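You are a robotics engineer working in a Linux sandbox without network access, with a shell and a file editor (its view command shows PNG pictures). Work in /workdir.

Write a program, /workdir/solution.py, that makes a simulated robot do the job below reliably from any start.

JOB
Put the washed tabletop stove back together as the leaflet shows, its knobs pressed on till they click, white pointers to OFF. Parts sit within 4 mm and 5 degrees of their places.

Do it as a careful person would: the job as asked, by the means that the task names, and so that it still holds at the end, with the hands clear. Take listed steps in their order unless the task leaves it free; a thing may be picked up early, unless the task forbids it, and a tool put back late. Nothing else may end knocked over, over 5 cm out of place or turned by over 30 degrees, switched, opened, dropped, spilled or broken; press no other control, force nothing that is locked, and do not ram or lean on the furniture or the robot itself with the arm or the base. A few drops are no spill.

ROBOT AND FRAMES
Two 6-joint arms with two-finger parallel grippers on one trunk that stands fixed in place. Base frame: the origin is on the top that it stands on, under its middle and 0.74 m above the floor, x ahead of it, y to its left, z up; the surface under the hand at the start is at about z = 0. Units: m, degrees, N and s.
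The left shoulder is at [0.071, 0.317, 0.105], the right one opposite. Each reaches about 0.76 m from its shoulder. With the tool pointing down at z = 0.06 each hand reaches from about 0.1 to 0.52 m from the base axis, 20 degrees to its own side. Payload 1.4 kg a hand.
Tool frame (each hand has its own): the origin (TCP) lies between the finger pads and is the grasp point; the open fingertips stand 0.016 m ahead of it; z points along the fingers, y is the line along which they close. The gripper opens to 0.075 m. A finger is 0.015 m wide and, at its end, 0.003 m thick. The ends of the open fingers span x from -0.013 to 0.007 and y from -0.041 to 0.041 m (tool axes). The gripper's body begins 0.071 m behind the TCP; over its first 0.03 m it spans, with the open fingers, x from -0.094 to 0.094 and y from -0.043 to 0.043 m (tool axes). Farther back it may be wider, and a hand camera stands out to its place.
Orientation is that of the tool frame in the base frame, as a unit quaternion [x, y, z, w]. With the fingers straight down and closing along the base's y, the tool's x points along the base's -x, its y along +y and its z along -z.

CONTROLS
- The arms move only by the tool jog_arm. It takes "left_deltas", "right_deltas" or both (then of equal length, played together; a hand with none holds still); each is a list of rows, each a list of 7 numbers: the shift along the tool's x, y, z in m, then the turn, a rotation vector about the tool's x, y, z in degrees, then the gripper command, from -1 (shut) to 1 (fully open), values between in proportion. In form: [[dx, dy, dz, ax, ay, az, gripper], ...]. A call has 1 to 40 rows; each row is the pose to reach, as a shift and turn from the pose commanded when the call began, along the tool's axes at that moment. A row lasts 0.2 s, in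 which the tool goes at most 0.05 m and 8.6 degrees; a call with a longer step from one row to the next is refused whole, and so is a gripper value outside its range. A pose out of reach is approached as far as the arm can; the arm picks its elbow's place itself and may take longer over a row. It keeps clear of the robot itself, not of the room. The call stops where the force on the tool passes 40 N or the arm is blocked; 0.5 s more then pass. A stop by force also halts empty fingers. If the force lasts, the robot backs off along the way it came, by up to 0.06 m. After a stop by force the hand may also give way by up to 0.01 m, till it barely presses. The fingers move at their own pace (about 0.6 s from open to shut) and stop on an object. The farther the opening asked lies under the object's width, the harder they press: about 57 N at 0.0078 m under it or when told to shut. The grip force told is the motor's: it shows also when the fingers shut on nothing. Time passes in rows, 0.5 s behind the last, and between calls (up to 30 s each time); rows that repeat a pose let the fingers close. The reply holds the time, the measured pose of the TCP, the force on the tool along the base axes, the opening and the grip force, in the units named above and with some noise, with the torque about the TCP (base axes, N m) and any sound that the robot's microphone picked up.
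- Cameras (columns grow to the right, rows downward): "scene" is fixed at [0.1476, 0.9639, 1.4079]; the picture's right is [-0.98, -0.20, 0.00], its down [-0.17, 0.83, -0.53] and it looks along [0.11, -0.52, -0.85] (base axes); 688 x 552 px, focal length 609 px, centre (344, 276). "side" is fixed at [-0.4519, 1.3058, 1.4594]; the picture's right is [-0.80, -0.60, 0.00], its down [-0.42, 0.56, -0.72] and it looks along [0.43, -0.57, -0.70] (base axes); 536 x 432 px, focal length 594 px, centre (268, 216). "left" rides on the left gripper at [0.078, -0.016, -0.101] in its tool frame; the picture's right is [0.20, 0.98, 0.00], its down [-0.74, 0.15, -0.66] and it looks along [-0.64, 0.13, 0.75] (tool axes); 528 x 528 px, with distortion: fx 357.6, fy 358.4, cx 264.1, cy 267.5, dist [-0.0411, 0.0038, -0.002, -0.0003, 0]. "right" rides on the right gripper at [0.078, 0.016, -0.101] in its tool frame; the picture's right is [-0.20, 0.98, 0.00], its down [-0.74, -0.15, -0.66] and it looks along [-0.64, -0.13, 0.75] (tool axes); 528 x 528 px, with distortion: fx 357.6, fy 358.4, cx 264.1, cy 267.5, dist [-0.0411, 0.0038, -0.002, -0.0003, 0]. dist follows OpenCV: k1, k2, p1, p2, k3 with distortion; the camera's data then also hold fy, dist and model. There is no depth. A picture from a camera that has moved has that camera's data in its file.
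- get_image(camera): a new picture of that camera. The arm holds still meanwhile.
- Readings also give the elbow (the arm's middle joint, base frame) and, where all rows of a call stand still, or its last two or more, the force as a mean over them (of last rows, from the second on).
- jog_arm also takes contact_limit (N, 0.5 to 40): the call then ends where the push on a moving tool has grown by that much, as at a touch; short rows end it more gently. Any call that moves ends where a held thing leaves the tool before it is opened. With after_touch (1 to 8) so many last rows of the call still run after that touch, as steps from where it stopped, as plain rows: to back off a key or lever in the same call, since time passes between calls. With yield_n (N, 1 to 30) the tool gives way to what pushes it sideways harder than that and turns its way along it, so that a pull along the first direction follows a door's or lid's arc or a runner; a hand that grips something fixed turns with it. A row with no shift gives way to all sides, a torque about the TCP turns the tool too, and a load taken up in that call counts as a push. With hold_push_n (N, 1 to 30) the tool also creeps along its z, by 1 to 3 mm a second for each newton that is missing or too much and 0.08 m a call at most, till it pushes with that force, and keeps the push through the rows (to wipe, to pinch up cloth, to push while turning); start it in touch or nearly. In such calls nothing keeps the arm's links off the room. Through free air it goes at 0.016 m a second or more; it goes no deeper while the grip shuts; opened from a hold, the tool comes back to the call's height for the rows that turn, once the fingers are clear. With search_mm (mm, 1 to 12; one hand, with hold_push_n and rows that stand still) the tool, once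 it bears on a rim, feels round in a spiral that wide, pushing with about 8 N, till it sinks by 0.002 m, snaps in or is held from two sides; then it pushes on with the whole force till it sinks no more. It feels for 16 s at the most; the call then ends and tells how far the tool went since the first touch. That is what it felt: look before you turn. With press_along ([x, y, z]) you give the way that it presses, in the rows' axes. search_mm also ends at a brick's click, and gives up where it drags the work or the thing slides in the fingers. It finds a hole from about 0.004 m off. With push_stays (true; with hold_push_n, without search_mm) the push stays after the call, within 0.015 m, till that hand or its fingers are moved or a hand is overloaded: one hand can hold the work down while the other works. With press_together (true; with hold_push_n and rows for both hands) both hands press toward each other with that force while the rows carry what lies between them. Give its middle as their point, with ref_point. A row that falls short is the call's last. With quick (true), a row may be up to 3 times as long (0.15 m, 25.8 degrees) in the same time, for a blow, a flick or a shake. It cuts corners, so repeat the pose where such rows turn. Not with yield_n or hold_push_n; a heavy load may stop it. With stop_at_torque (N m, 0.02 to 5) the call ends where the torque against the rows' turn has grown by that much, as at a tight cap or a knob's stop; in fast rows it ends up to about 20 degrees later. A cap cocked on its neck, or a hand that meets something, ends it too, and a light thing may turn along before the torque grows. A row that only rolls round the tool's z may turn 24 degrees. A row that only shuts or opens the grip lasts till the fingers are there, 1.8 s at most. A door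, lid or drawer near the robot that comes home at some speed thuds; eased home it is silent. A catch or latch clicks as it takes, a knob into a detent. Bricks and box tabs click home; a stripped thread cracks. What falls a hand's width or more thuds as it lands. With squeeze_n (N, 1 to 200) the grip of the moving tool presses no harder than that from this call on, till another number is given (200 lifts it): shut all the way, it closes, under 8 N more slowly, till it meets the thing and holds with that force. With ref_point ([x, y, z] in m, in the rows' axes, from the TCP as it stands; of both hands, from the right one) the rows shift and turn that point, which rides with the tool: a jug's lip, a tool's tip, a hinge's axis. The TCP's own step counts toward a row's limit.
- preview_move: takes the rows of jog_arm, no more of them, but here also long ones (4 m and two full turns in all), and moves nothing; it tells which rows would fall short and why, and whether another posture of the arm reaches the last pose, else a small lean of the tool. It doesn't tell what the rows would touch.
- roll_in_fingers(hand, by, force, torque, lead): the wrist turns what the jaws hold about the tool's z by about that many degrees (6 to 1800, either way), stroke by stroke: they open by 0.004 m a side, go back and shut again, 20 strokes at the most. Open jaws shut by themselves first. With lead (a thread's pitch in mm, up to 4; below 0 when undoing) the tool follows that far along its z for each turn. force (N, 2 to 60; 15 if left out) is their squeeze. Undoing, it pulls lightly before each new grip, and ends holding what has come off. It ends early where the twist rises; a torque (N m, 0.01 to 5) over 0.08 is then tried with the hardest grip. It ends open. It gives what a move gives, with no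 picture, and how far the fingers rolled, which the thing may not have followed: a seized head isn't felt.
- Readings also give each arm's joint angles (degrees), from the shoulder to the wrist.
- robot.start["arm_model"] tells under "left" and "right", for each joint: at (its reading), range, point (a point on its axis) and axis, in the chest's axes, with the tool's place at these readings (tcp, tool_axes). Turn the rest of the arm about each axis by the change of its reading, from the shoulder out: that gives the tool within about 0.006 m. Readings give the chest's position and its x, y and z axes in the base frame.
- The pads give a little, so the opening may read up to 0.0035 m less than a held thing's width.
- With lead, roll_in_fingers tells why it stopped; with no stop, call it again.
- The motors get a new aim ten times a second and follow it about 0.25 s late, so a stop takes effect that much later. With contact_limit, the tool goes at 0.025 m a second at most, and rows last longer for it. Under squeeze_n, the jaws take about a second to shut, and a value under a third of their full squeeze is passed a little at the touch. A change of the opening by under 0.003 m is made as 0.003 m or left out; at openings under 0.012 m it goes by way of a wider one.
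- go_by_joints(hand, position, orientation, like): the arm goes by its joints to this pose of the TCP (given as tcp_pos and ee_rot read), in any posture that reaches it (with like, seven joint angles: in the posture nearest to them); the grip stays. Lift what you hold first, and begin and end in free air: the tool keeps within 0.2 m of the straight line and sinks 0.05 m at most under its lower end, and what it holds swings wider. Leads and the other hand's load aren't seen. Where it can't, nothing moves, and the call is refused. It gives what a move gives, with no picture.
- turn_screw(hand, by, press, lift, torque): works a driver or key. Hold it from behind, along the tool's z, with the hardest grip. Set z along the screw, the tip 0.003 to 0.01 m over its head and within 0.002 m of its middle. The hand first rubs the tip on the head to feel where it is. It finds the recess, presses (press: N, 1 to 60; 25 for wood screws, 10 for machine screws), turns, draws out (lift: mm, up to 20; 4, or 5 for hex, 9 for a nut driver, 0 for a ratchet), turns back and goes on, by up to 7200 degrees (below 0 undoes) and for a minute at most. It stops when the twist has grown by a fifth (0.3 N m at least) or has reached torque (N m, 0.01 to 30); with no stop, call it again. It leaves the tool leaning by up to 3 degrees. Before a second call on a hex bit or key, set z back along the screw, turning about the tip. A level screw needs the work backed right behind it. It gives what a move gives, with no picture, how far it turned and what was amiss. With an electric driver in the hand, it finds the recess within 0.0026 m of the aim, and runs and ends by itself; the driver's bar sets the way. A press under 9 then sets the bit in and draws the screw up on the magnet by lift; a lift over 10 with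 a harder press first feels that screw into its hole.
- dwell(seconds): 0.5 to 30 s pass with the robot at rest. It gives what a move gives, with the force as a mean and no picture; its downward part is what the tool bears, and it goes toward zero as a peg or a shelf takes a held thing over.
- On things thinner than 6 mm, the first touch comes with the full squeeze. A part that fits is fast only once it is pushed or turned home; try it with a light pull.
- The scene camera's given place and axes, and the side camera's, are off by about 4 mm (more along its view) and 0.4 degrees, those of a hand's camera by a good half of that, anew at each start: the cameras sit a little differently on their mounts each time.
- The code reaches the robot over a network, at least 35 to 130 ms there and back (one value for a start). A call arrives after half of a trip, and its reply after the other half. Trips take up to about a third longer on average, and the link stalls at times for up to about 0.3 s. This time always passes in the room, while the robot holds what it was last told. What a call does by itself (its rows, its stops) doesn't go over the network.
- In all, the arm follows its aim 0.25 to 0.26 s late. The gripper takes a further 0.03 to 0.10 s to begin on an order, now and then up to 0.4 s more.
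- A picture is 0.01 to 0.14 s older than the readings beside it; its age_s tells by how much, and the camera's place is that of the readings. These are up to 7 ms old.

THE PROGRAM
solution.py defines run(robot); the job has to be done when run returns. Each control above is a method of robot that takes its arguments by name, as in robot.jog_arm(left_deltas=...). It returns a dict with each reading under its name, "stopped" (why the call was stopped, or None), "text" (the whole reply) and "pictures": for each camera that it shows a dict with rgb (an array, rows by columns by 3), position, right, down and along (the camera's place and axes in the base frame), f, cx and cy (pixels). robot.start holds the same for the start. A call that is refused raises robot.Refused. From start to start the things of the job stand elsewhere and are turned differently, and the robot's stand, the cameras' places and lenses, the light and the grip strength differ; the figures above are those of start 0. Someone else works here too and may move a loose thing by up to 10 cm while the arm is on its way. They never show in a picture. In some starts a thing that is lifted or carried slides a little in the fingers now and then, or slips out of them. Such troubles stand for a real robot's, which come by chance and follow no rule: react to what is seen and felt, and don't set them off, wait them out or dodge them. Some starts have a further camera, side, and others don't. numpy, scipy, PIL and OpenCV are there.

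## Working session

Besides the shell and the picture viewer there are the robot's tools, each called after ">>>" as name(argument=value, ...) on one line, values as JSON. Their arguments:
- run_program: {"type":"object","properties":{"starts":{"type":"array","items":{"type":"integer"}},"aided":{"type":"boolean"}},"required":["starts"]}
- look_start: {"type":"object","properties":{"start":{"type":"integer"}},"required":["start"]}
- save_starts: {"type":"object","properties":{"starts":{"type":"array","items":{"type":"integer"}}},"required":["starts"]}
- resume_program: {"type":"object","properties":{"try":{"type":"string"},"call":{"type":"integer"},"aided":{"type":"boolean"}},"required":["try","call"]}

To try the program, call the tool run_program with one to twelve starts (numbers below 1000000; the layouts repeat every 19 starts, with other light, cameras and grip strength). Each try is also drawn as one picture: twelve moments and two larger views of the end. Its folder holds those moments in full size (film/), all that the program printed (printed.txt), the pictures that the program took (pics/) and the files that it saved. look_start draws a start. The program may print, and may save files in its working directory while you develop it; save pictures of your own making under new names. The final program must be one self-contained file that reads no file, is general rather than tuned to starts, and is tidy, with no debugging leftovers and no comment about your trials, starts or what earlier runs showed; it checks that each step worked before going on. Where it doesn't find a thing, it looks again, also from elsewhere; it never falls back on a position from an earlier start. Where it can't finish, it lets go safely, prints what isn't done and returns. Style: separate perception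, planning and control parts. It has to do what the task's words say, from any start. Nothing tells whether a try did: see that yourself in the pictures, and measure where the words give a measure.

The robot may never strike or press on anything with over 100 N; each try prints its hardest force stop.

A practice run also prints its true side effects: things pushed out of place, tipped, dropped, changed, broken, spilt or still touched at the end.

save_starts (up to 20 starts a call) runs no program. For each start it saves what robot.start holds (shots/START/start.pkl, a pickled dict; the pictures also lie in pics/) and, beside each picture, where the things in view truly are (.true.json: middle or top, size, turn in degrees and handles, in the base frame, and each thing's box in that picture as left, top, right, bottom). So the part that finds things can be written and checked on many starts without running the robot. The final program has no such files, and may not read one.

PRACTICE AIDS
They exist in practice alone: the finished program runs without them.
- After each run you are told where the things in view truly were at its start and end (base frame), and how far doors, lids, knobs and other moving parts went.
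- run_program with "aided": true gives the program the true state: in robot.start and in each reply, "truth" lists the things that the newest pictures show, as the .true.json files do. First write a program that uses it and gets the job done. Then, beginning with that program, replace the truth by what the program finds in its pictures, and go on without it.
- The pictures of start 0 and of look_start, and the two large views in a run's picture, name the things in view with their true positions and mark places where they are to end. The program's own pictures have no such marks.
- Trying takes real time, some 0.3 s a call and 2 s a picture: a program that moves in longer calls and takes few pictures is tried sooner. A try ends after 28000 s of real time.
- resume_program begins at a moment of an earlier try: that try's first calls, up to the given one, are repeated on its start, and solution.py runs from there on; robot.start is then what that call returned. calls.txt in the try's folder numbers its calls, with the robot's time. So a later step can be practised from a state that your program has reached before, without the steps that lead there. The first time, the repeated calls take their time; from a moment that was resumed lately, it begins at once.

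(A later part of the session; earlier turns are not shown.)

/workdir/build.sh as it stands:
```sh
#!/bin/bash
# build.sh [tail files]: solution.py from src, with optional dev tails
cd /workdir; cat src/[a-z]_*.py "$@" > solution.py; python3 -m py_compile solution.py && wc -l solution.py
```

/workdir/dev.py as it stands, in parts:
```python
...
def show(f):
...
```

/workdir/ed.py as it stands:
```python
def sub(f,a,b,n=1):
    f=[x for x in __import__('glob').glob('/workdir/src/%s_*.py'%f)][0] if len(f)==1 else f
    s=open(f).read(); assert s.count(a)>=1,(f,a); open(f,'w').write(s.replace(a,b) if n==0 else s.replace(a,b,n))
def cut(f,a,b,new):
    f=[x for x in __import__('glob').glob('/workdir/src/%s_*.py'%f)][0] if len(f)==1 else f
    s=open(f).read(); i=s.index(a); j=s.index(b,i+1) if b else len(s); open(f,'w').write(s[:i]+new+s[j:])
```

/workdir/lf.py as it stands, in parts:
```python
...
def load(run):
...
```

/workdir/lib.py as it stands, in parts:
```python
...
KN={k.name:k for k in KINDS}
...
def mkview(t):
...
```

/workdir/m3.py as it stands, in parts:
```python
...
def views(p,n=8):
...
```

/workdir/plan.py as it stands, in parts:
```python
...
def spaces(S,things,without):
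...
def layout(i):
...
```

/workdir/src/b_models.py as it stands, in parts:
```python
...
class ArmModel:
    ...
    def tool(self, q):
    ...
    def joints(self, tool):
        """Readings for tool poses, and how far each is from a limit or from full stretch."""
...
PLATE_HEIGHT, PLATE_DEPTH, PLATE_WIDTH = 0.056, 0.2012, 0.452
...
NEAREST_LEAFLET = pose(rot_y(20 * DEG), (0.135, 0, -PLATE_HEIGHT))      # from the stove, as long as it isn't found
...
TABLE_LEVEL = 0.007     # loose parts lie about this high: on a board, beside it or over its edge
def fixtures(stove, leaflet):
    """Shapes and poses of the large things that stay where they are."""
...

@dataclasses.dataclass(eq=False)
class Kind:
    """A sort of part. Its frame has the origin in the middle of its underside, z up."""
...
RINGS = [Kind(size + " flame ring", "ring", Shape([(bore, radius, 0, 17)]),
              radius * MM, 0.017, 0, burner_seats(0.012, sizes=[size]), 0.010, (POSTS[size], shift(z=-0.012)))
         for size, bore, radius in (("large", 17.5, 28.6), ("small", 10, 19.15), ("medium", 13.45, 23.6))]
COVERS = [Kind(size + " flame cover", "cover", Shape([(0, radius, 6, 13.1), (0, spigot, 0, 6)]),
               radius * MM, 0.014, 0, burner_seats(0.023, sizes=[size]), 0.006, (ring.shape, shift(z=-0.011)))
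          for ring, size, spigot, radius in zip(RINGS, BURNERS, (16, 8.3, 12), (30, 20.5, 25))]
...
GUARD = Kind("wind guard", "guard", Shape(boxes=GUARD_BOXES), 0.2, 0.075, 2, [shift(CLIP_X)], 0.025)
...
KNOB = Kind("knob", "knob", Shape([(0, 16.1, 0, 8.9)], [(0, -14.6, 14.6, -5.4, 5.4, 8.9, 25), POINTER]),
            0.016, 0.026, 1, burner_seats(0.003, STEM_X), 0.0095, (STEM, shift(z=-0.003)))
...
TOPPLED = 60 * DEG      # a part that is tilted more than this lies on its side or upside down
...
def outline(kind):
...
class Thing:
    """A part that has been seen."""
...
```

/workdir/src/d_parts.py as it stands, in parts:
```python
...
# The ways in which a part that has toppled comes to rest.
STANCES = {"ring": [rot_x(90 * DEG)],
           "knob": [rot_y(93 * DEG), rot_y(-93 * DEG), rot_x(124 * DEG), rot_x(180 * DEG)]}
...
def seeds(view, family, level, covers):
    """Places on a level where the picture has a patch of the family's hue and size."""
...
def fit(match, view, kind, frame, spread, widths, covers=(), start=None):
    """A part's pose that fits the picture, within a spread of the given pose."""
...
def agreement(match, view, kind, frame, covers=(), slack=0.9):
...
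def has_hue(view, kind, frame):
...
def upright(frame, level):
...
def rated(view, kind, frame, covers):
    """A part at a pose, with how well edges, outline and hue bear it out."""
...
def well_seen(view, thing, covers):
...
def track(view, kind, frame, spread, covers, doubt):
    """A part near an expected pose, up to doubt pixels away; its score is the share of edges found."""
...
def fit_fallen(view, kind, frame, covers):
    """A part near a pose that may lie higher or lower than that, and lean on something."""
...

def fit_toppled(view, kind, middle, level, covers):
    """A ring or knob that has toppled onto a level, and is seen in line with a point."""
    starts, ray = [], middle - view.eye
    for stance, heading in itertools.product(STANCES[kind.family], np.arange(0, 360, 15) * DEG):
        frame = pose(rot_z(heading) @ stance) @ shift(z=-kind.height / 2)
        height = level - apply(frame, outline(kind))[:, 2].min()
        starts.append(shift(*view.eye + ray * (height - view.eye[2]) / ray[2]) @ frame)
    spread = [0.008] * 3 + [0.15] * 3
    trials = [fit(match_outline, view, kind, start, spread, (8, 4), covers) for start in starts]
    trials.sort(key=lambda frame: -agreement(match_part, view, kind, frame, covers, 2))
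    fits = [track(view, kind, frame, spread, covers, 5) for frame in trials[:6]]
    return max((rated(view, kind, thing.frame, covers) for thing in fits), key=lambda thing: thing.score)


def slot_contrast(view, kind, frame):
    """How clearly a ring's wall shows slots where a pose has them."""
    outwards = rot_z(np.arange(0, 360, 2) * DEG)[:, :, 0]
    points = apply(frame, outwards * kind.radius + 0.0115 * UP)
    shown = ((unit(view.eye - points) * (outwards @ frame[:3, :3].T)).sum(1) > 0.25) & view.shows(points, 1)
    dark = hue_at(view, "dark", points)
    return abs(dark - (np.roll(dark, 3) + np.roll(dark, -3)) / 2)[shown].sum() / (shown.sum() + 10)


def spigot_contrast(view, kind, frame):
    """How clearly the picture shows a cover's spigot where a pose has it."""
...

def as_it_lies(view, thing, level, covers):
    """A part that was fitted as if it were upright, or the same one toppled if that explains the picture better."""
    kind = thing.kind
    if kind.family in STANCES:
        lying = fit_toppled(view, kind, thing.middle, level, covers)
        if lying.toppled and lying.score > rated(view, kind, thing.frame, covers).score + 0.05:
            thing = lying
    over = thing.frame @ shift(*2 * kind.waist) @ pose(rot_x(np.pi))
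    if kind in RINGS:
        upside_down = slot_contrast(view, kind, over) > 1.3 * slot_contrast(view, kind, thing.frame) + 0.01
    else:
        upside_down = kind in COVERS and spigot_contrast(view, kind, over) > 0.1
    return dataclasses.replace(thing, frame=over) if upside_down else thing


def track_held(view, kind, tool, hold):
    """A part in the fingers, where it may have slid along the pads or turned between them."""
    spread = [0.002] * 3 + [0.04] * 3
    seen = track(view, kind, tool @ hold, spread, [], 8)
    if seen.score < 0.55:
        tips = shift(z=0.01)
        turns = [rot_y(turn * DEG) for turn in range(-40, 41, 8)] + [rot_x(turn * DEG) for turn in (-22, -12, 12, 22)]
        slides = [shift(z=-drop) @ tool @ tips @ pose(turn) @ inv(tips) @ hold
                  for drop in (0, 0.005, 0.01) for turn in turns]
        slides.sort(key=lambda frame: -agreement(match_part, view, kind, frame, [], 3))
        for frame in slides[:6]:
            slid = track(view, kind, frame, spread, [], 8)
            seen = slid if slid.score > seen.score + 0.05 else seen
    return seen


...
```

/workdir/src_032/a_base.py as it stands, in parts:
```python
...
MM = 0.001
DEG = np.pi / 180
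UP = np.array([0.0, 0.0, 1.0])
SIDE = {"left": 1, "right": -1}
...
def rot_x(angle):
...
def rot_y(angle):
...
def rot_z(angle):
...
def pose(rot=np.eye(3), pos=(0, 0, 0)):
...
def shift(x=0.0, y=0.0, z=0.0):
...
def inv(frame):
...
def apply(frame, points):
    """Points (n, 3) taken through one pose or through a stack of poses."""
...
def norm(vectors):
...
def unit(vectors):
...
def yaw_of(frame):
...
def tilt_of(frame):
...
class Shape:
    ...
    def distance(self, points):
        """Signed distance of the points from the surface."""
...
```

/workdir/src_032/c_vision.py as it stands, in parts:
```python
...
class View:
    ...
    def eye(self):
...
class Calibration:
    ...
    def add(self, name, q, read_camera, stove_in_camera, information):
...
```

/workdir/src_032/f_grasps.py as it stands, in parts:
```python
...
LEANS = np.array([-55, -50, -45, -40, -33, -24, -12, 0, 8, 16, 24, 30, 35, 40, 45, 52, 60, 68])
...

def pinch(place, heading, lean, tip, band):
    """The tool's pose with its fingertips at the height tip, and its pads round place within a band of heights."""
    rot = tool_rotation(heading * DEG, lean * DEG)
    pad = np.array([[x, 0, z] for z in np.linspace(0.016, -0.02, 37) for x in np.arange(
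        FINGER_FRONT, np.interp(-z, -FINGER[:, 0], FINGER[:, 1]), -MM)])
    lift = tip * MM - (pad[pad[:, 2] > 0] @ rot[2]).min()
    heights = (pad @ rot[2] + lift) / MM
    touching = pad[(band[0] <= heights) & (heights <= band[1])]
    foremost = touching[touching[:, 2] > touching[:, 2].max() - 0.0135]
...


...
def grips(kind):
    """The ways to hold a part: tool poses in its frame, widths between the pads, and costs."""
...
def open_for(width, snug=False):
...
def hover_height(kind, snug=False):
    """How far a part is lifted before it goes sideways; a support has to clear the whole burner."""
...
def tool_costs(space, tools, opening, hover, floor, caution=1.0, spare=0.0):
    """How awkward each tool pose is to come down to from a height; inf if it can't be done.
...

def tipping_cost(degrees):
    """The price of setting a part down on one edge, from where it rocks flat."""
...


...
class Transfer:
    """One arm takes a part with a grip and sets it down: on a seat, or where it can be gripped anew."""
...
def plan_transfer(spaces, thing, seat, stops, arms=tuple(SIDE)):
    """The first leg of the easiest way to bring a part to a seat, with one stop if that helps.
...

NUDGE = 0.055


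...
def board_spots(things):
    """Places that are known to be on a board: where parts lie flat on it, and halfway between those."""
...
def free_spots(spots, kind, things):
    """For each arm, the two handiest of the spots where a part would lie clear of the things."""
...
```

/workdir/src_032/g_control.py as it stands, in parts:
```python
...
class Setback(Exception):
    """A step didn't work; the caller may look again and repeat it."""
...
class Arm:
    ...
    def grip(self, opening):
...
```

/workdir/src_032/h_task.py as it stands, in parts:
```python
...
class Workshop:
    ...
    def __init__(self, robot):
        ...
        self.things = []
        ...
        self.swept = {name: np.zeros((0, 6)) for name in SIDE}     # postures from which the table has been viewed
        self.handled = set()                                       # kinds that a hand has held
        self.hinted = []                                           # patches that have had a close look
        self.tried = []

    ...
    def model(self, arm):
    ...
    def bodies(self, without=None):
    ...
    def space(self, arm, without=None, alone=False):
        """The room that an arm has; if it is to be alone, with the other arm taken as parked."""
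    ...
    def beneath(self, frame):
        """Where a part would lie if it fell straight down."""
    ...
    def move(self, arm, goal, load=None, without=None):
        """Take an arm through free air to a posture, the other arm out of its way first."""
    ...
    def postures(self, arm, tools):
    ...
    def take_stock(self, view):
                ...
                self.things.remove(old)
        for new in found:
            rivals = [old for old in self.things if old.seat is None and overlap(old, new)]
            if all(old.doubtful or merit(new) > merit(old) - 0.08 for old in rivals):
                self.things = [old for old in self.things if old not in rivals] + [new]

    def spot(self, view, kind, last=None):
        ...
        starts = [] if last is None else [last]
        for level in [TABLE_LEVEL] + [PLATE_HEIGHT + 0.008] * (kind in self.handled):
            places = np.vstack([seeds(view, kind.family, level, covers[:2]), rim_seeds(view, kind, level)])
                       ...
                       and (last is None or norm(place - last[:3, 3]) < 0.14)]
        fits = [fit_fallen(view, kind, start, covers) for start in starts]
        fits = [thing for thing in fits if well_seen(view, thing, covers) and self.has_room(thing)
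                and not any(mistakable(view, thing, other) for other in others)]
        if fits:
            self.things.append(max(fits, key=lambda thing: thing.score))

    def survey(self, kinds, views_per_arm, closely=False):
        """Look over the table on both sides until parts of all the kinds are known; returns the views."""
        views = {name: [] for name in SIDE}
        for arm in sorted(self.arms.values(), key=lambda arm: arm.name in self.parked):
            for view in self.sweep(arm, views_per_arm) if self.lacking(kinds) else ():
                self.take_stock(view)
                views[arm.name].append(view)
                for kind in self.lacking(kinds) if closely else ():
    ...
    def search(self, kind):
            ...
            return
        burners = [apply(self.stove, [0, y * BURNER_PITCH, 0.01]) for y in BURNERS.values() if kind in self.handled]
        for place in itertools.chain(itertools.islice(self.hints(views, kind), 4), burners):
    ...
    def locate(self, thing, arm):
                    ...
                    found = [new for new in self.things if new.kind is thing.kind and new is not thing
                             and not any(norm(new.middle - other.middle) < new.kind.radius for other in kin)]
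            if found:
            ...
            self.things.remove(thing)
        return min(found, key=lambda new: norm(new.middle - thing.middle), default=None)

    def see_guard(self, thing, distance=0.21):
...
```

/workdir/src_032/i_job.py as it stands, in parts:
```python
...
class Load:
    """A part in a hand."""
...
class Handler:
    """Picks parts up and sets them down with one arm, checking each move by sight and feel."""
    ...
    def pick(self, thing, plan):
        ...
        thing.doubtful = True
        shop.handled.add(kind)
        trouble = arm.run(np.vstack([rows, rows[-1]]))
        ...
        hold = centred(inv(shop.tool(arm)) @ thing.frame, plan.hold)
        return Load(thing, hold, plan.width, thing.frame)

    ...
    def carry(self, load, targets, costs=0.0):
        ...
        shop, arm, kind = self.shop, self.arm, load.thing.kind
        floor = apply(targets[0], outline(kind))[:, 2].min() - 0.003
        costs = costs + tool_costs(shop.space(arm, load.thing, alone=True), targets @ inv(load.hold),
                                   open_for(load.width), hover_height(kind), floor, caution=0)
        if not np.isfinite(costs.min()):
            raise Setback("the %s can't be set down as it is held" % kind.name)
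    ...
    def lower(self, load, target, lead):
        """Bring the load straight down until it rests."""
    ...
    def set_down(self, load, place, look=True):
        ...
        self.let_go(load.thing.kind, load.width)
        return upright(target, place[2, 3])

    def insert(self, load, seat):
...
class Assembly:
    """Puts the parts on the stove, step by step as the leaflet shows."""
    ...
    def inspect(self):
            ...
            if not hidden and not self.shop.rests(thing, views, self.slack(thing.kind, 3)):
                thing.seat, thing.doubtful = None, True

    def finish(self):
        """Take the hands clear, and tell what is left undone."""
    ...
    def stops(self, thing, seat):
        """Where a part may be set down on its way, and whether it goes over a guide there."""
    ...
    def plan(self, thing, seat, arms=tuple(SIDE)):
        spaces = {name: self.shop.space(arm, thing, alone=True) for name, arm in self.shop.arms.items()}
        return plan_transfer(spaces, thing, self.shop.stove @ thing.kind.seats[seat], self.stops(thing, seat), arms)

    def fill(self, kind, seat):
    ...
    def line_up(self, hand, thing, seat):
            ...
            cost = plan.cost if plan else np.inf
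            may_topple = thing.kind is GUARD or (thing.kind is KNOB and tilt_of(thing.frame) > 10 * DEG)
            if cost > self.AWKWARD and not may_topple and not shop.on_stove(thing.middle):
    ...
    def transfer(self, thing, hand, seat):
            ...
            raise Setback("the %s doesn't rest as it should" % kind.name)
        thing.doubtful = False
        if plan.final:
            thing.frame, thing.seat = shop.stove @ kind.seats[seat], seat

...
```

```bash
cd /workdir; cat > e1.py <<'EOF'
from ed import *
sub('h','< new.kind.radius for other in kin)]','< 0.4 * new.kind.radius for other in kin)]')
sub('h','''        self.handled = set()                                       # kinds that a hand has held
''','''        self.upset = collections.Counter()                         # moves of a kind that haven't ended well
''')
sub('h','[PLATE_HEIGHT + 0.008] * (kind in self.handled)','[PLATE_HEIGHT + 0.008] * (self.upset[kind] > 0)')
sub('h','BURNERS.values() if kind in self.handled]','BURNERS.values() if self.upset[kind]]')
sub('h','''        fits = [fit_fallen(view, kind, start, covers) for start in starts]
        fits = [thing for thing in fits if well_seen''','''        fits = [fit_fallen(view, kind, start, covers) for start in starts]
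        if self.upset[kind] and kind.family in STANCES:
            fits += [fit_toppled(view, kind, start, self.beneath(start)[2, 3], covers) for start in starts]
        fits = [thing for thing in fits if well_seen''')
sub('h','''            self.things.append(max(fits, key=lambda thing: thing.score))
''','''            self.things.append(max(fits, key=lambda thing: thing.score))
            self.check_stance(view, self.things[-1])

    def check_stance(self, view, thing):
        """A part that may have fallen needn't be upright: list it as it lies."""
        if self.upset[thing.kind]:
            thing.frame = as_it_lies(view, thing, self.beneath(thing.frame)[2, 3], self.bodies(thing))
            print("   stance", thing.kind.name, round(thing.score, 2), show(thing.frame), round(tilt_of(thing.frame) / DEG))
''')
sub('h','''        return min(found, key=lambda new: norm(new.middle - thing.middle), default=None)
''','''        for new in found:
            self.check_stance(views[-1], new)
        return min(found, key=lambda new: norm(new.middle - thing.middle), default=None)
''')
sub('i','shop.handled.add(kind)','shop.upset[kind] += 1')
sub('i','''        thing.doubtful = False
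        if plan.final:''','''        thing.doubtful = False
        shop.upset[kind] -= 1
        if plan.final:''')
sub('i','''                thing.seat, thing.doubtful = None, True
''','''                thing.seat, thing.doubtful = None, True
                self.shop.upset[thing.kind] += 1
''')
sub('i','return Load(thing, hold, plan.width, thing.frame)','return Load(thing, hold, plan.width, shop.beneath(thing.frame) if thing.toppled else thing.frame)')
sub('i','''        floor = apply(targets[0], outline(kind))[:, 2].min() - 0.003
        costs = costs + tool_costs(shop.space(arm, load.thing, alone=True), targets @ inv(load.hold),
                                   open_for(load.width), hover_height(kind), floor, caution=0)
''','''        costs = costs + release_costs(shop.space(arm, load.thing, alone=True), kind, targets, load.hold, load.width)
''')
sub('i','''        return upright(target, place[2, 3])
''','''        return pose(rot_z(yaw_of(target)), place[:3, 3])
''')
sub('i','''        return plan_transfer(spaces, thing, self.shop.stove @ thing.kind.seats[seat], self.stops(thing, seat), arms)
''','''        if thing.toppled:
            return plan_righting(spaces, thing, [place for place, _ in self.stops(thing, seat)], arms)
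        return plan_transfer(spaces, thing, self.shop.stove @ thing.kind.seats[seat], self.stops(thing, seat), arms)
''')
sub('i','may_topple = thing.kind is GUARD or (thing.kind is KNOB and tilt_of(thing.frame) > 10 * DEG)',
        'may_topple = thing.kind is GUARD or tilt_of(thing.frame) > (10 * DEG if thing.kind is KNOB else TOPPLED)')
cut('f','def tipping_cost','@dataclasses.dataclass\nclass Transfer','''def release_costs(space, kind, targets, hold, width):
    """How awkward it is to bring a held part down to each of some poses."""
    floor = min(apply(targets[0], outline(kind))[:, 2].min() - 0.003, 0.035)
    return tool_costs(space, targets @ inv(hold), open_for(width), hover_height(kind), floor, caution=0)


def tipping_cost(degrees, most=30):
    """The price of setting a part down on one edge, from where it rocks flat."""
    return np.where(abs(degrees) <= most, (degrees / 15) ** 2, np.inf)


def tipped(kind, place, hold):
    """Poses in which a held part may be let go to come to rest at a free place, and their costs.

    It is level or on one edge. A ring or knob that is held upside down may also be put on its side.
    """
    closing, most = unit(hold[1, :3] * [1, 1, 0]), ROCKS_FLAT[kind.family]
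    sizes = [*range(10, most, 10), most] + [90] * int(kind.family in STANCES and hold[2, 2] > 0.35)
    angles = np.array([0] + [sign * size for size in sizes if size for sign in (-1, 1)])
    vectors = np.vstack([np.outer(angles, closing), np.outer(angles[1:5], np.cross(closing, UP))])
    turns = pose(Rotation.from_rotvec(vectors * DEG).as_matrix())
    pivots = outline(kind)[apply(turns, outline(kind))[..., 2].argmin(1)]
    turns = pose(pos=pivots * [1, 1, 0]) @ turns @ pose(pos=-pivots)
    spins = np.arange(0, 360, {KNOB: 360, GUARD: 180}.get(kind, 10)) * DEG
    poses = place @ pose(rot_z(spins))[:, None] @ turns
    return poses.reshape(-1, 4, 4), np.tile(tipping_cost(norm(vectors), np.inf), len(poses))


''')
sub('f','''

def pinch(''','''# How far, in degrees, a part may be tilted as it is let go, and still fall onto its underside.
ROCKS_FLAT = {"bowl": 30, "ring": 55, "cover": 78, "support": 30, "guard": 0, "knob": 48}


def pinch(''')
sub('f','''NUDGE = 0.055
''','''def plan_righting(spaces, thing, places, arms):
    """The easiest way to take a toppled part across its waist, and to turn it up at one of the places."""
    kind, floor = thing.kind, apply(thing.frame, outline(thing.kind))[:, 2].min()
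    waist, width, plans = apply(thing.frame, kind.waist), 2 * kind.radius, []
    height, axis = (waist[2] - floor) / MM, thing.frame[:3, 2]
    turns = pose(rot_z(np.arctan2(axis[1], axis[0]) + np.arange(0, 360, 10) * DEG), np.r_[waist[:2], floor])
    turns = turns[abs(turns[:, :3, 1] @ axis) < 0.1]
    for name, lean in itertools.product(arms, LEANS):
        tools = turns @ pinch((0, 0), 0, lean, max(height - 5, 1.5), (height - 3.5, height + 3.5))
        costs = tool_costs(spaces[name], tools, open_for(width), hover_height(kind), floor)
        for k in np.argsort(costs)[:min(np.isfinite(costs).sum(), 2)]:
            hold = inv(tools[k]) @ thing.frame
            for place in places:
                targets, tipping = tipped(kind, place, hold)
                cost = costs[k] + (tipping + release_costs(spaces[name], kind, targets, hold, width)).min()
                plans.append(Transfer(cost, name, tools[k], hold, width, False, place, False, False))
    return min((plan for plan in plans if np.isfinite(plan.cost)), key=lambda plan: plan.cost, default=None)


NUDGE = 0.055
''')
cut('d','def fit_toppled','def slot_contrast','''def fit_toppled(view, kind, near, level, covers):
    """A ring or knob that has toppled onto a level, and is seen in line with a pose."""
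    starts, ray = [], apply(near, UP * kind.height / 2) - view.eye
    for stance, heading in itertools.product(STANCES[kind.family], np.arange(0, 360, 15) * DEG):
        frame = pose(rot_z(heading) @ stance) @ shift(z=-kind.height / 2)
        height = level - apply(frame, outline(kind))[:, 2].min()
        starts.append(shift(*view.eye + ray * (height - view.eye[2]) / ray[2]) @ frame)
    if not any(has_hue(view, kind, start) for start in starts):
        return Thing(kind, near)
    spread = [0.008] * 3 + [0.15] * 3
    trials = [fit(match_outline, view, kind, start, spread, (8, 4), covers) for start in starts]
    trials.sort(key=lambda frame: -agreement(match_part, view, kind, frame, covers, 2))
    fits = [track(view, kind, frame, spread, covers, 5) for frame in trials[:6]]
    return max((rated(view, kind, thing.frame, covers) for thing in fits), key=lambda thing: thing.score)


''')
cut('d','def as_it_lies','def track_held','''def as_it_lies(view, thing, level, covers):
    """A part's pose: as it was fitted, or on its side or upside down if that explains the picture better."""
    kind, frame = thing.kind, thing.frame
    if kind.family in STANCES:
        lying = fit_toppled(view, kind, frame, level, covers)
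        if lying.toppled and lying.score > rated(view, kind, frame, covers).score + 0.05:
            frame = lying.frame
    over = frame @ shift(*2 * kind.waist) @ pose(rot_x(np.pi))
    if kind in RINGS:
        return over if slot_contrast(view, kind, over) > 1.3 * slot_contrast(view, kind, frame) + 0.01 else frame
    return over if kind in COVERS and spigot_contrast(view, kind, over) > 0.1 else frame


''')
EOF
python3 e1.py; cat > t.py <<'EOF'
from lib import *
for f in ('525','526','530'):
  for run,n,kn,vt,P,st in pickle.load(open(f'top_{f}.pkl','rb'))[:7]:
        v=mkview(vt); kind=KN[kn]; covers=fixtures(st,NEAREST_LEAFLET)[:1]
        for p in seeds(v,kind.family,TABLE_LEVEL,covers):
            t0=time.time(); ly=fit_toppled(v,kind,shift(*p),TABLE_LEVEL,covers); near=norm((p-P)[:2])<0.05
            if near or ly.score>0.3: print(run,n,near,'toppled %.2f tilt %.0f'%(ly.score,tilt_of(ly.frame)/DEG),(ly.middle*1e3).round(),'%.1f s'%(time.time()-t0),well_seen(v,ly,covers),flush=True)
EOF
export OMP_NUM_THREADS=1; time python3 t.py; cat plan.py | head -30
```

```text
032_start525 699 True toppled 0.72 tilt 90 [ 77. 491.  18.] 0.8 s True
032_start525 699 False toppled 0.52 tilt 124 [122. 714.  21.] 0.8 s False
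032_start525 699 False toppled 0.66 tilt 179 [145. 823.  27.] 0.6 s False
032_start525 703 True toppled 0.80 tilt 92 [ 77. 492.  17.] 0.8 s True
032_start525 703 False toppled 0.52 tilt 176 [267. 843.  20.] 0.9 s False
032_start525 703 False toppled 0.43 tilt 130 [314. 712.  16.] 0.7 s False
032_start525 703 False toppled 0.51 tilt 133 [121. 715.  17.] 0.7 s False
032_start525 703 False toppled 0.48 tilt 129 [329. 768.  19.] 0.7 s False
032_start525 703 False toppled 0.44 tilt 122 [265. 698.  17.] 0.7 s False
032_start525 703 False toppled 0.45 tilt 126 [264. 752.  15.] 0.6 s False
032_start525 703 False toppled 0.73 tilt 127 [314. 816.  24.] 0.6 s False
032_start525 707 True toppled 0.75 tilt 90 [ 76. 492.  16.] 0.9 s True
032_start525 732 True toppled 0.74 tilt 90 [ 76. 492.  17.] 1.3 s True
032_start525 732 False toppled 0.48 tilt 96 [125. 733.  14.] 0.6 s False
032_start525 732 False toppled 0.61 tilt 124 [118. 712.  22.] 0.7 s True
032_start525 732 False toppled 0.40 tilt 126 [256. 695.  26.] 0.8 s False
032_start525 758 True toppled 0.67 tilt 90 [ 76. 491.  17.] 0.8 s True
032_start525 786 True toppled 0.78 tilt 91 [ 75. 492.  16.] 0.8 s True
032_start525 839 True toppled 0.80 tilt 91 [ 76. 493.  16.] 1.0 s True
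032_start526 285 True toppled 0.73 tilt 90 [501. 372.  23.] 0.3 s True
032_start526 285 False toppled 0.47 tilt 89 [457. 516.  38.] 0.3 s False
032_start526 289 False toppled 0.37 tilt 96 [570. 555.  39.] 0.3 s False
032_start526 289 True toppled 0.76 tilt 90 [501. 372.  21.] 0.3 s True
032_start526 289 True toppled 0.76 tilt 90 [501. 372.  21.] 0.3 s True
032_start526 289 False toppled 0.53 tilt 88 [463. 519.  31.] 0.3 s False
032_start526 291 False toppled 0.55 tilt 93 [575. 546.  40.] 0.2 s False
032_start526 291 True toppled 0.74 tilt 90 [501. 371.  22.] 0.3 s True
032_start526 291 False toppled 0.50 tilt 100 [457. 522.  36.] 0.3 s False
032_start526 293 True toppled 0.78 tilt 91 [499. 374.  21.] 0.3 s True
032_start526 303 True toppled 0.62 tilt 91 [499. 372.  20.] 0.3 s True
032_start526 305 False toppled 0.49 tilt 91 [574. 540.  40.] 0.3 s False
032_start526 305 True toppled 0.71 tilt 89 [501. 371.  21.] 0.3 s True
032_start526 305 False toppled 0.53 tilt 84 [466. 519.  28.] 0.3 s False
032_start526 307 True toppled 0.71 tilt 90 [501. 371.  23.] 0.3 s True
032_start526 307 False toppled 0.51 tilt 89 [461. 521.  33.] 0.3 s False
032_start530 892 True toppled 0.66 tilt 157 [126. 408.  11.] 0.8 s True
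032_start530 892 True toppled 0.60 tilt 94 [117. 438.  20.] 0.8 s True
032_start530 892 False toppled 0.37 tilt 124 [287. 702.  13.] 0.5 s False
032_start530 894 True toppled 0.57 tilt 93 [117. 442.  16.] 0.8 s False
032_start530 894 True toppled 0.57 tilt 124 [127. 413.  12.] 0.8 s False
032_start530 894 False toppled 0.50 tilt 124 [319. 716.  18.] 0.6 s False
032_start530 904 True toppled 0.70 tilt 125 [126. 413.  12.] 0.8 s True
032_start530 904 True toppled 0.72 tilt 94 [116. 441.  17.] 0.8 s True
032_start530 904 False toppled 0.39 tilt 125 [130. 715.  20.] 0.6 s False
032_start530 904 False toppled 0.38 tilt 94 [112. 735.  14.] 0.6 s False
032_start530 939 True toppled 0.68 tilt 124 [125. 413.  13.] 0.7 s True
032_start530 939 True toppled 0.75 tilt 93 [114. 441.  16.] 0.7 s True
032_start530 943 True toppled 0.58 tilt 94 [117. 441.  19.] 0.8 s False
032_start530 943 True toppled 0.64 tilt 124 [128. 413.  16.] 0.6 s False
032_start530 947 True toppled 0.70 tilt 124 [126. 414.  12.] 0.8 s True
032_start530 947 False toppled 0.48 tilt 134 [317. 721.  17.] 0.7 s False
032_start530 947 True toppled 0.76 tilt 95 [116. 442.  16.] 0.8 s True
032_start530 947 False toppled 0.55 tilt 124 [119. 713.  22.] 0.8 s False
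032_start530 947 False toppled 0.37 tilt 94 [105. 752.  25.] 1.1 s False
032_start530 965 True toppled 0.60 tilt 122 [127. 413.  13.] 0.8 s False
032_start530 965 True toppled 0.57 tilt 94 [117. 438.  19.] 0.8 s False
032_start530 965 False toppled 0.49 tilt 128 [126. 716.  17.] 0.6 s False
032_start530 965 False toppled 0.55 tilt 124 [255. 703.  25.] 0.6 s False
from lib import *
s0,_=shot(0); mounts={h:inv(read_pose(s0,h))@camera_pose(s0['pictures'][h]) for h in SIDE}
LF=NEAREST_LEAFLET
def spaces(S,things,without):
    B=fixtures(S,LF)+fittings(S)+[(t.kind.shape,t.frame) for t in things if t is not without]
    M={h:ArmModel(SIDE[h],mounts[h]) for h in SIDE}
    return {h:Space(M[h],B,arm_points(-SIDE[h],parking(Space(M['left' if h=='right' else 'right'],B,np.array([[0,0,5.]]),0.05))),0.05) for h in SIDE}
def tilted(t,S):
    if t.tilt<5 or t.kind is GUARD: return t
    p=t.middle; y=p[1]-S[1,3]; f=t.kind.family
    d=180 if f=='knob' or p[0]<0.2 else -90 if f=='ring' and y<0.28 or f=='bowl' and y<-0.56 else 0
    t.frame=pose(rot_z(d*DEG)@rot_y(t.tilt*DEG)@rot_z(-d*DEG)@t.frame[:3,:3],p)@shift(z=-t.kind.height/2); return t
def layout(i):
    s,ts=shot(i); S=true_stove(ts); return S,[tilted(t,S) for t in truth_things(ts)]+[Thing(KNOB,pose(rot_z(i*1.3),[*k,0])) for k in pickle.load(open('extra_knobs.pkl','rb'))[i]]
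if __name__=='__main__':
 for i in (range(int(sys.argv[1]),19,2) if len(sys.argv)==2 else map(int,sys.argv[2:])):
    S,th=layout(i); out=[]; spots=board_spots(th); holders=[dataclasses.replace(t) for t in th if t.kind is GUARD]; t0=time.time()
    for step in STEPS:
        todo=sorted([(k,j) for k in step for j in range(len(k.seats))],key=lambda kj:kj[0].seats[kj[1]][1,3]*(-1 if kj[0].family in('bowl','cover') else 1))
        for k,j in todo:
            seat=S@k.seats[j]; txt=''; cur=None
            for _ in range(3):
                c=[cur] if cur else [t for t in th if t.kind is k and t.seat is None]
                if not c: txt='?'; break
                P=[]
                for t in c:
                    if k.family in('bowl','support'): stops=[S@x for n,x in enumerate(k.seats) if n!=j]
                    elif k is GUARD: stops=[]
                    else: stops=[S@pose(rot_z(a*DEG),(-0.066,y,0)) for y in(-.073,.073) for a in(range(0,360,45) if k is KNOB else[0])]
                    stops=[x for x in stops if not any(o.kind.family==k.family and norm((o.frame-x)[:3,3])<0.03 for o in th)]
real	0m41.406s
user	0m37.566s
sys	0m0.268s
```

```bash
cd /workdir; cat > t3.py <<'EOF'
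from plan import *
rng=np.random.default_rng(0)
for i in (0,2,7):
    S,th=layout(i); spots=board_spots(th)
    for kind,rot in [(KNOB,rot_y(93*DEG)),(KNOB,rot_x(124*DEG)),(KNOB,rot_x(np.pi)),(RINGS[0],rot_x(np.pi/2)),(RINGS[1],rot_x(np.pi)),(COVERS[0],rot_x(np.pi)),(COVERS[1],rot_x(np.pi))]:
        t=[t for t in th if t.kind is kind][0]; old=t.frame
        f=pose(rot_z(rng.uniform(0,6.28))@rot); f[:3,3]=[*old[:2,3],0.01-apply(f,outline(kind))[:,2].min()]; t.frame=f
        stops=[S@pose(rot_z(a*DEG),(-0.066,y,0)) for y in(-.073,.073) for a in(range(0,360,45) if kind is KNOB else[0])]+free_spots(spots,kind,th)
        sp=spaces(S,th,t); t0=time.time(); p=plan_righting(sp,t,stops,tuple(SIDE))
        if p:
            T,c=tipped(kind,p.target,p.hold); c=c+release_costs(sp[p.arm],kind,T,p.hold,p.width); g=T[c.argmin()]
            print(i,kind.name,round(tilt_of(f)/DEG),f[:2,3],p.arm,'cost %.1f lean %.0f'%(p.cost,np.arccos(-p.tool[2,2])/DEG),'-> tilt %.0f lean %.0f'%(tilt_of(g)/DEG,np.arccos(-(g@inv(p.hold))[2,2])/DEG),p.target[:3,3],'%.0f s'%(time.time()-t0),flush=True)
        else: print(i,kind.name,round(tilt_of(f)/DEG),f[:2,3],None,'%.0f s'%(time.time()-t0),flush=True)
        t.frame=old
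EOF
export OMP_NUM_THREADS=1; time python3 t3.py
```

```text
0 knob 93 [0.22 0.46] left cost 8.2 lean 35 -> tilt 30 lean 28 [0.25 0.17 0.06] 1 s
0 knob 124 [0.22 0.46] left cost 38.0 lean 0 -> tilt 90 lean 34 [0.25 0.17 0.06] 1 s
0 knob 180 [0.22 0.46] left cost 43.1 lean 52 -> tilt 90 lean 38 [0.25 0.03 0.06] 1 s
0 large flame ring 90 [0.47 0.49] left cost 6.5 lean 24 -> tilt 20 lean 46 [0.25 0.17 0.06] 6 s
0 small flame ring 180 [0.56 0.39] left cost 42.8 lean 45 -> tilt 90 lean 45 [0.25 0.17 0.06] 2 s
0 large flame cover 180 [ 0.34 -0.28] None 2 s
0 small flame cover 180 [ 0.32 -0.39] None 2 s
2 knob 93 [0.14 0.32] None 0 s
2 knob 124 [0.14 0.32] None 0 s
2 knob 180 [0.14 0.32] left cost 45.2 lean 40 -> tilt 90 lean 50 [ 0.26 -0.08  0.06] 1 s
2 large flame ring 90 [0.45 0.32] left cost 5.9 lean 35 -> tilt 20 lean 35 [0.24 0.07 0.06] 3 s
2 small flame ring 180 [0.54 0.37] left cost 44.9 lean 45 -> tilt 90 lean 45 [0.24 0.07 0.06] 2 s
2 large flame cover 180 [ 0.35 -0.43] None 2 s
2 small flame cover 180 [ 0.27 -0.41] None 2 s
7 knob 93 [0.23 0.49] left cost 8.8 lean 30 -> tilt 30 lean 33 [0.25 0.17 0.06] 1 s
7 knob 124 [0.23 0.49] left cost 18.8 lean 24 -> tilt 48 lean 52 [0.25 0.17 0.06] 1 s
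7 knob 180 [0.23 0.49] left cost 42.8 lean 52 -> tilt 90 lean 38 [0.25 0.03 0.06] 1 s
7 large flame ring 90 [0.47 0.48] left cost 9.1 lean 0 -> tilt 30 lean 60 [0.25 0.03 0.06] 5 s
7 small flame ring 180 [0.55 0.4 ] left cost 44.1 lean 45 -> tilt 90 lean 45 [0.25 0.17 0.06] 2 s
7 large flame cover 180 [ 0.34 -0.24] None 2 s
7 small flame cover 180 [ 0.28 -0.31] None 2 s
real	0m39.663s
user	0m37.915s
sys	0m0.321s
```

```bash
cd /workdir; cat > t3.py <<'EOF'
from plan import *
rng=np.random.default_rng(0)
for i in (0,7):
    S,th=layout(i); spots=board_spots(th)
    for kind,rot in [(COVERS[0],rot_x(np.pi)),(COVERS[1],rot_x(np.pi))]:
      t=[t for t in th if t.kind is kind][0]; old=t.frame
      f=pose(rot_z(rng.uniform(0,6.28))@rot); f[:3,3]=[*old[:2,3],0.01-apply(f,outline(kind))[:,2].min()]; t.frame=f
      for name,ys in (('mid',(-.073,.073)),('corner',(-.195,.195))):
       for most in (70,75,80,85,90):
        ROCKS_FLAT['cover']=most
        stops=[S@pose(rot_z(0),(-0.066,y,0)) for y in ys]
        sp=spaces(S,th,t); t0=time.time(); p=plan_righting(sp,t,stops,tuple(SIDE))
        if p:
            T,c=tipped(kind,p.target,p.hold); c=c+release_costs(sp[p.arm],kind,T,p.hold,p.width); g=T[c.argmin()]; tool=g@inv(p.hold)
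            print(i,name,kind.name,round(tilt_of(f)/DEG),f[:2,3],p.arm,'cost %.1f lean %.0f'%(p.cost,np.arccos(-p.tool[2,2])/DEG),p.tool[2,0].round(1),'-> tilt %.0f lean %.0f'%(tilt_of(g)/DEG,np.arccos(-tool[2,2])/DEG),p.target[:3,3],sp[p.arm].model.joints(tool)[0]/DEG,flush=True); break
       else: print(i,name,kind.name,None)
      t.frame=old
EOF
export OMP_NUM_THREADS=1; time python3 t3.py
```

```text
0 mid large flame cover 180 [ 0.34 -0.28] right cost 44.5 lean 45 -0.7 -> tilt 85 lean 50 [0.25 0.03 0.06] [  82.67    9.28  124.57   23.65   46.01 -116.51]
0 corner large flame cover 180 [ 0.34 -0.28] right cost 39.9 lean 45 -0.7 -> tilt 85 lean 50 [ 0.25 -0.1   0.06] [  79.82  -10.04  143.31   32.07   47.97 -106.38]
0 mid small flame cover 180 [ 0.32 -0.39] right cost 45.9 lean 45 -0.7 -> tilt 90 lean 45 [0.25 0.03 0.06] [ 83.    30.72  92.62  66.2   42.55 -73.16]
0 corner small flame cover 180 [ 0.32 -0.39] right cost 41.5 lean 45 -0.7 -> tilt 85 lean 50 [ 0.25 -0.1   0.06] [  82.2    -8.29  144.21   32.1    48.41 -102.85]
7 mid large flame cover 180 [ 0.34 -0.24] right cost 45.4 lean 45 -0.7 -> tilt 85 lean 50 [0.25 0.03 0.06] [  82.71    9.3   124.6    23.64   46.02 -116.46]
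7 corner large flame cover 180 [ 0.34 -0.24] right cost 40.7 lean 45 -0.7 -> tilt 85 lean 50 [ 0.25 -0.1   0.06] [  79.87  -10.    143.33   32.07   47.98 -106.3 ]
7 mid small flame cover 180 [ 0.28 -0.31] right cost 46.2 lean 45 -0.7 -> tilt 90 lean 45 [0.25 0.03 0.06] [ 83.04  30.77  92.61  66.19  42.54 -73.1 ]
7 corner small flame cover 180 [ 0.28 -0.31] right cost 42.9 lean 45 -0.7 -> tilt 90 lean 45 [ 0.25 -0.1   0.06] [  79.68  -10.17  142.11   35.1    43.08 -105.25]
real	0m42.375s
user	0m38.695s
sys	0m0.377s
```

```bash
cd /workdir; cat > e1.py <<'EOF'
from ed import *
sub('f','''    It is level or on one edge. A ring or knob that is held upside down may also be put on its side.
''','''    It is level or on one edge. A small part that is held upside down may also be put on its side.
''')
sub('f','+ [90] * int(kind.family in STANCES','+ [85, 90] * int(kind.family in STANCES')
sub('d','STANCES = {"ring": [rot_x(90 * DEG)],','STANCES = {"ring": [rot_x(90 * DEG)], "cover": [rot_x(90 * DEG)],')
sub('d','"""A ring or knob that has toppled onto a level','"""A small part that has toppled onto a level')
EOF
python3 e1.py
cat > topple.py <<'EOF'

def _topple():
    import zlib
    put,prep=Handler.put,Assembly.prepare; st={}
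    def prep_(s):
        global _STEPS
        prep(s); r=zlib.crc32(s.shop.samples['scene']['rgb'].tobytes()); n=r%6; k=r//6%3
        st['kind'],st['tilts']=[(KNOB,[90]),(KNOB,[150,130]),(RINGS[k],[90]),(RINGS[k],[145,130]),(COVERS[k],[145,130,115]),(COVERS[k],[145,130,115])][n]
        kind=st['kind']; _STEPS=[[RINGS[k]],[kind]] if kind in COVERS else [[kind]]; print('SCENARIO',kind.name,st['tilts'])
        own=grips(kind)[2]; st['own']=own.copy(); own+=np.resize(np.where((LEANS>=35)|(LEANS==-33),0,6),len(own))
    def put_(s,load,place,guided):
        kind=load.thing.kind; w=s.shop
        if kind is not st['kind'] or 'done' in st: return put(s,load,place,guided)
        st['done']=1; grips(kind)[2][:]=st['own']
        closing=unit(load.hold[1,:3]*[1,1,0]); sp=w.space(s.arm,load.thing,alone=True); o=load.origin[:3,3]
        spots=[o+[x,y,0] for x in (0,-.03,.03,.07) for y in (0,-.03,.03)]
        spots=[p for p in spots if all(t is load.thing or t.kind.shape.distance(apply(inv(t.frame),[p+0.005*UP]))[0]>kind.radius+0.012 for t in w.things)] or [o]
        for z in (0.002,0.02,0.04,0.06,0.09,0.12):
            for tilt in st['tilts']:
                R=pose(Rotation.from_rotvec(np.outer([tilt,-tilt],closing)*DEG).as_matrix()); R=pose(pos=-apply(R,[kind.waist])[:,0])@R
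                R[:,2,3]-=apply(R,outline(kind))[...,2].min(1)
                T=np.vstack([(shift(p[0],p[1],0.01+z)@pose(rot_z(np.arange(0,360,10)*DEG))[:,None]@R).reshape(-1,4,4) for p in spots])
                c=tool_costs(sp,T@inv(load.hold),open_for(load.width),0.04,0.012)
                if np.isfinite(c.min()):
                    g=T[c.argmin()]; w.move(s.arm,w.postures(s.arm,shift(z=0.04)@g@inv(load.hold)),apply(load.hold,outline(kind)),load.thing)
                    s.lower(load,shift(z=0.002)@g,0.002); s.arm.grip(open_for(load.width)); print('FORCED topple',tilt,z,g[:3,3]*1e3); raise Setback('dropped')
        print('FORCED none'); return put(s,load,place,guided)
    Handler.put,Assembly.prepare=put_,prep_
_topple()
EOF
./build.sh dev.py tail4.py topple.py; cat > t4.py <<'EOF'
from lib import *
D=pickle.load(open('ud.pkl','rb')); print(type(D),len(D)); print([type(x) for x in D[0]] if not isinstance(D,dict) else D.keys())
EOF
python3 t4.py; cat t2.py
```

```text
3029 solution.py
<class 'list'> 333
[<class 'str'>, <class 'int'>, <class 'str'>, <class 'numpy.ndarray'>, <class 'bool'>, <class 'tuple'>]
from lib import *
import random
random.seed(0); A=[]
for run in sys.argv[1:]:
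  S=[]
  with open(f'runs/{run}/log.pk','rb') as f:
    while True:
        try: e=pickle.load(f)
        except Exception: break
        if e[0]=='get_image': last=e[2]
        if e[0]=='note' and e[1]=='view' and e[2]['tag']=='look_at': S.append((e[2],last['pictures'][e[2]['arm']]))
  for n,p in S:
    p=decode(p); v=View(p,Lens(p,n['mount'],n['width']),n['frame'])
    for k,f,s in n['things']:
        kind=KN[k]
        if kind.family in STANCES and s is None and norm(f[:3,3]-v.eye)<0.24 and share_in_view(v,kind,f)>0.9:
            up=track(v,kind,f,[0.004]*3+[0.1]*3,[],8); r=rated(v,kind,up.frame,[])
            if r.score>0.55:
                ly=fit_toppled(v,kind,up.middle,TABLE_LEVEL,[]); A.append((kind is KNOB,r.score,ly.score,tilt_of(ly.frame)/DEG,tilt_of(up.frame)/DEG))
A=np.array(A); print(len(A)); print(A[np.argsort(A[:,1]-A[:,2])[:8]]); print(A[:,2].max())
```

```bash
cd /workdir; sed -i 's/kind.family in STANCES and s is None/kind in COVERS and s is None/; s/fit_toppled(v,kind,up.middle/fit_toppled(v,kind,up.frame/' t2.py; export OMP_NUM_THREADS=1; (python3 t2.py 031_start512 031_start513 031_start514 031_start516 031_start518 031_start519 > t2.txt 2>&1 &)
```

```text
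(no output)
```

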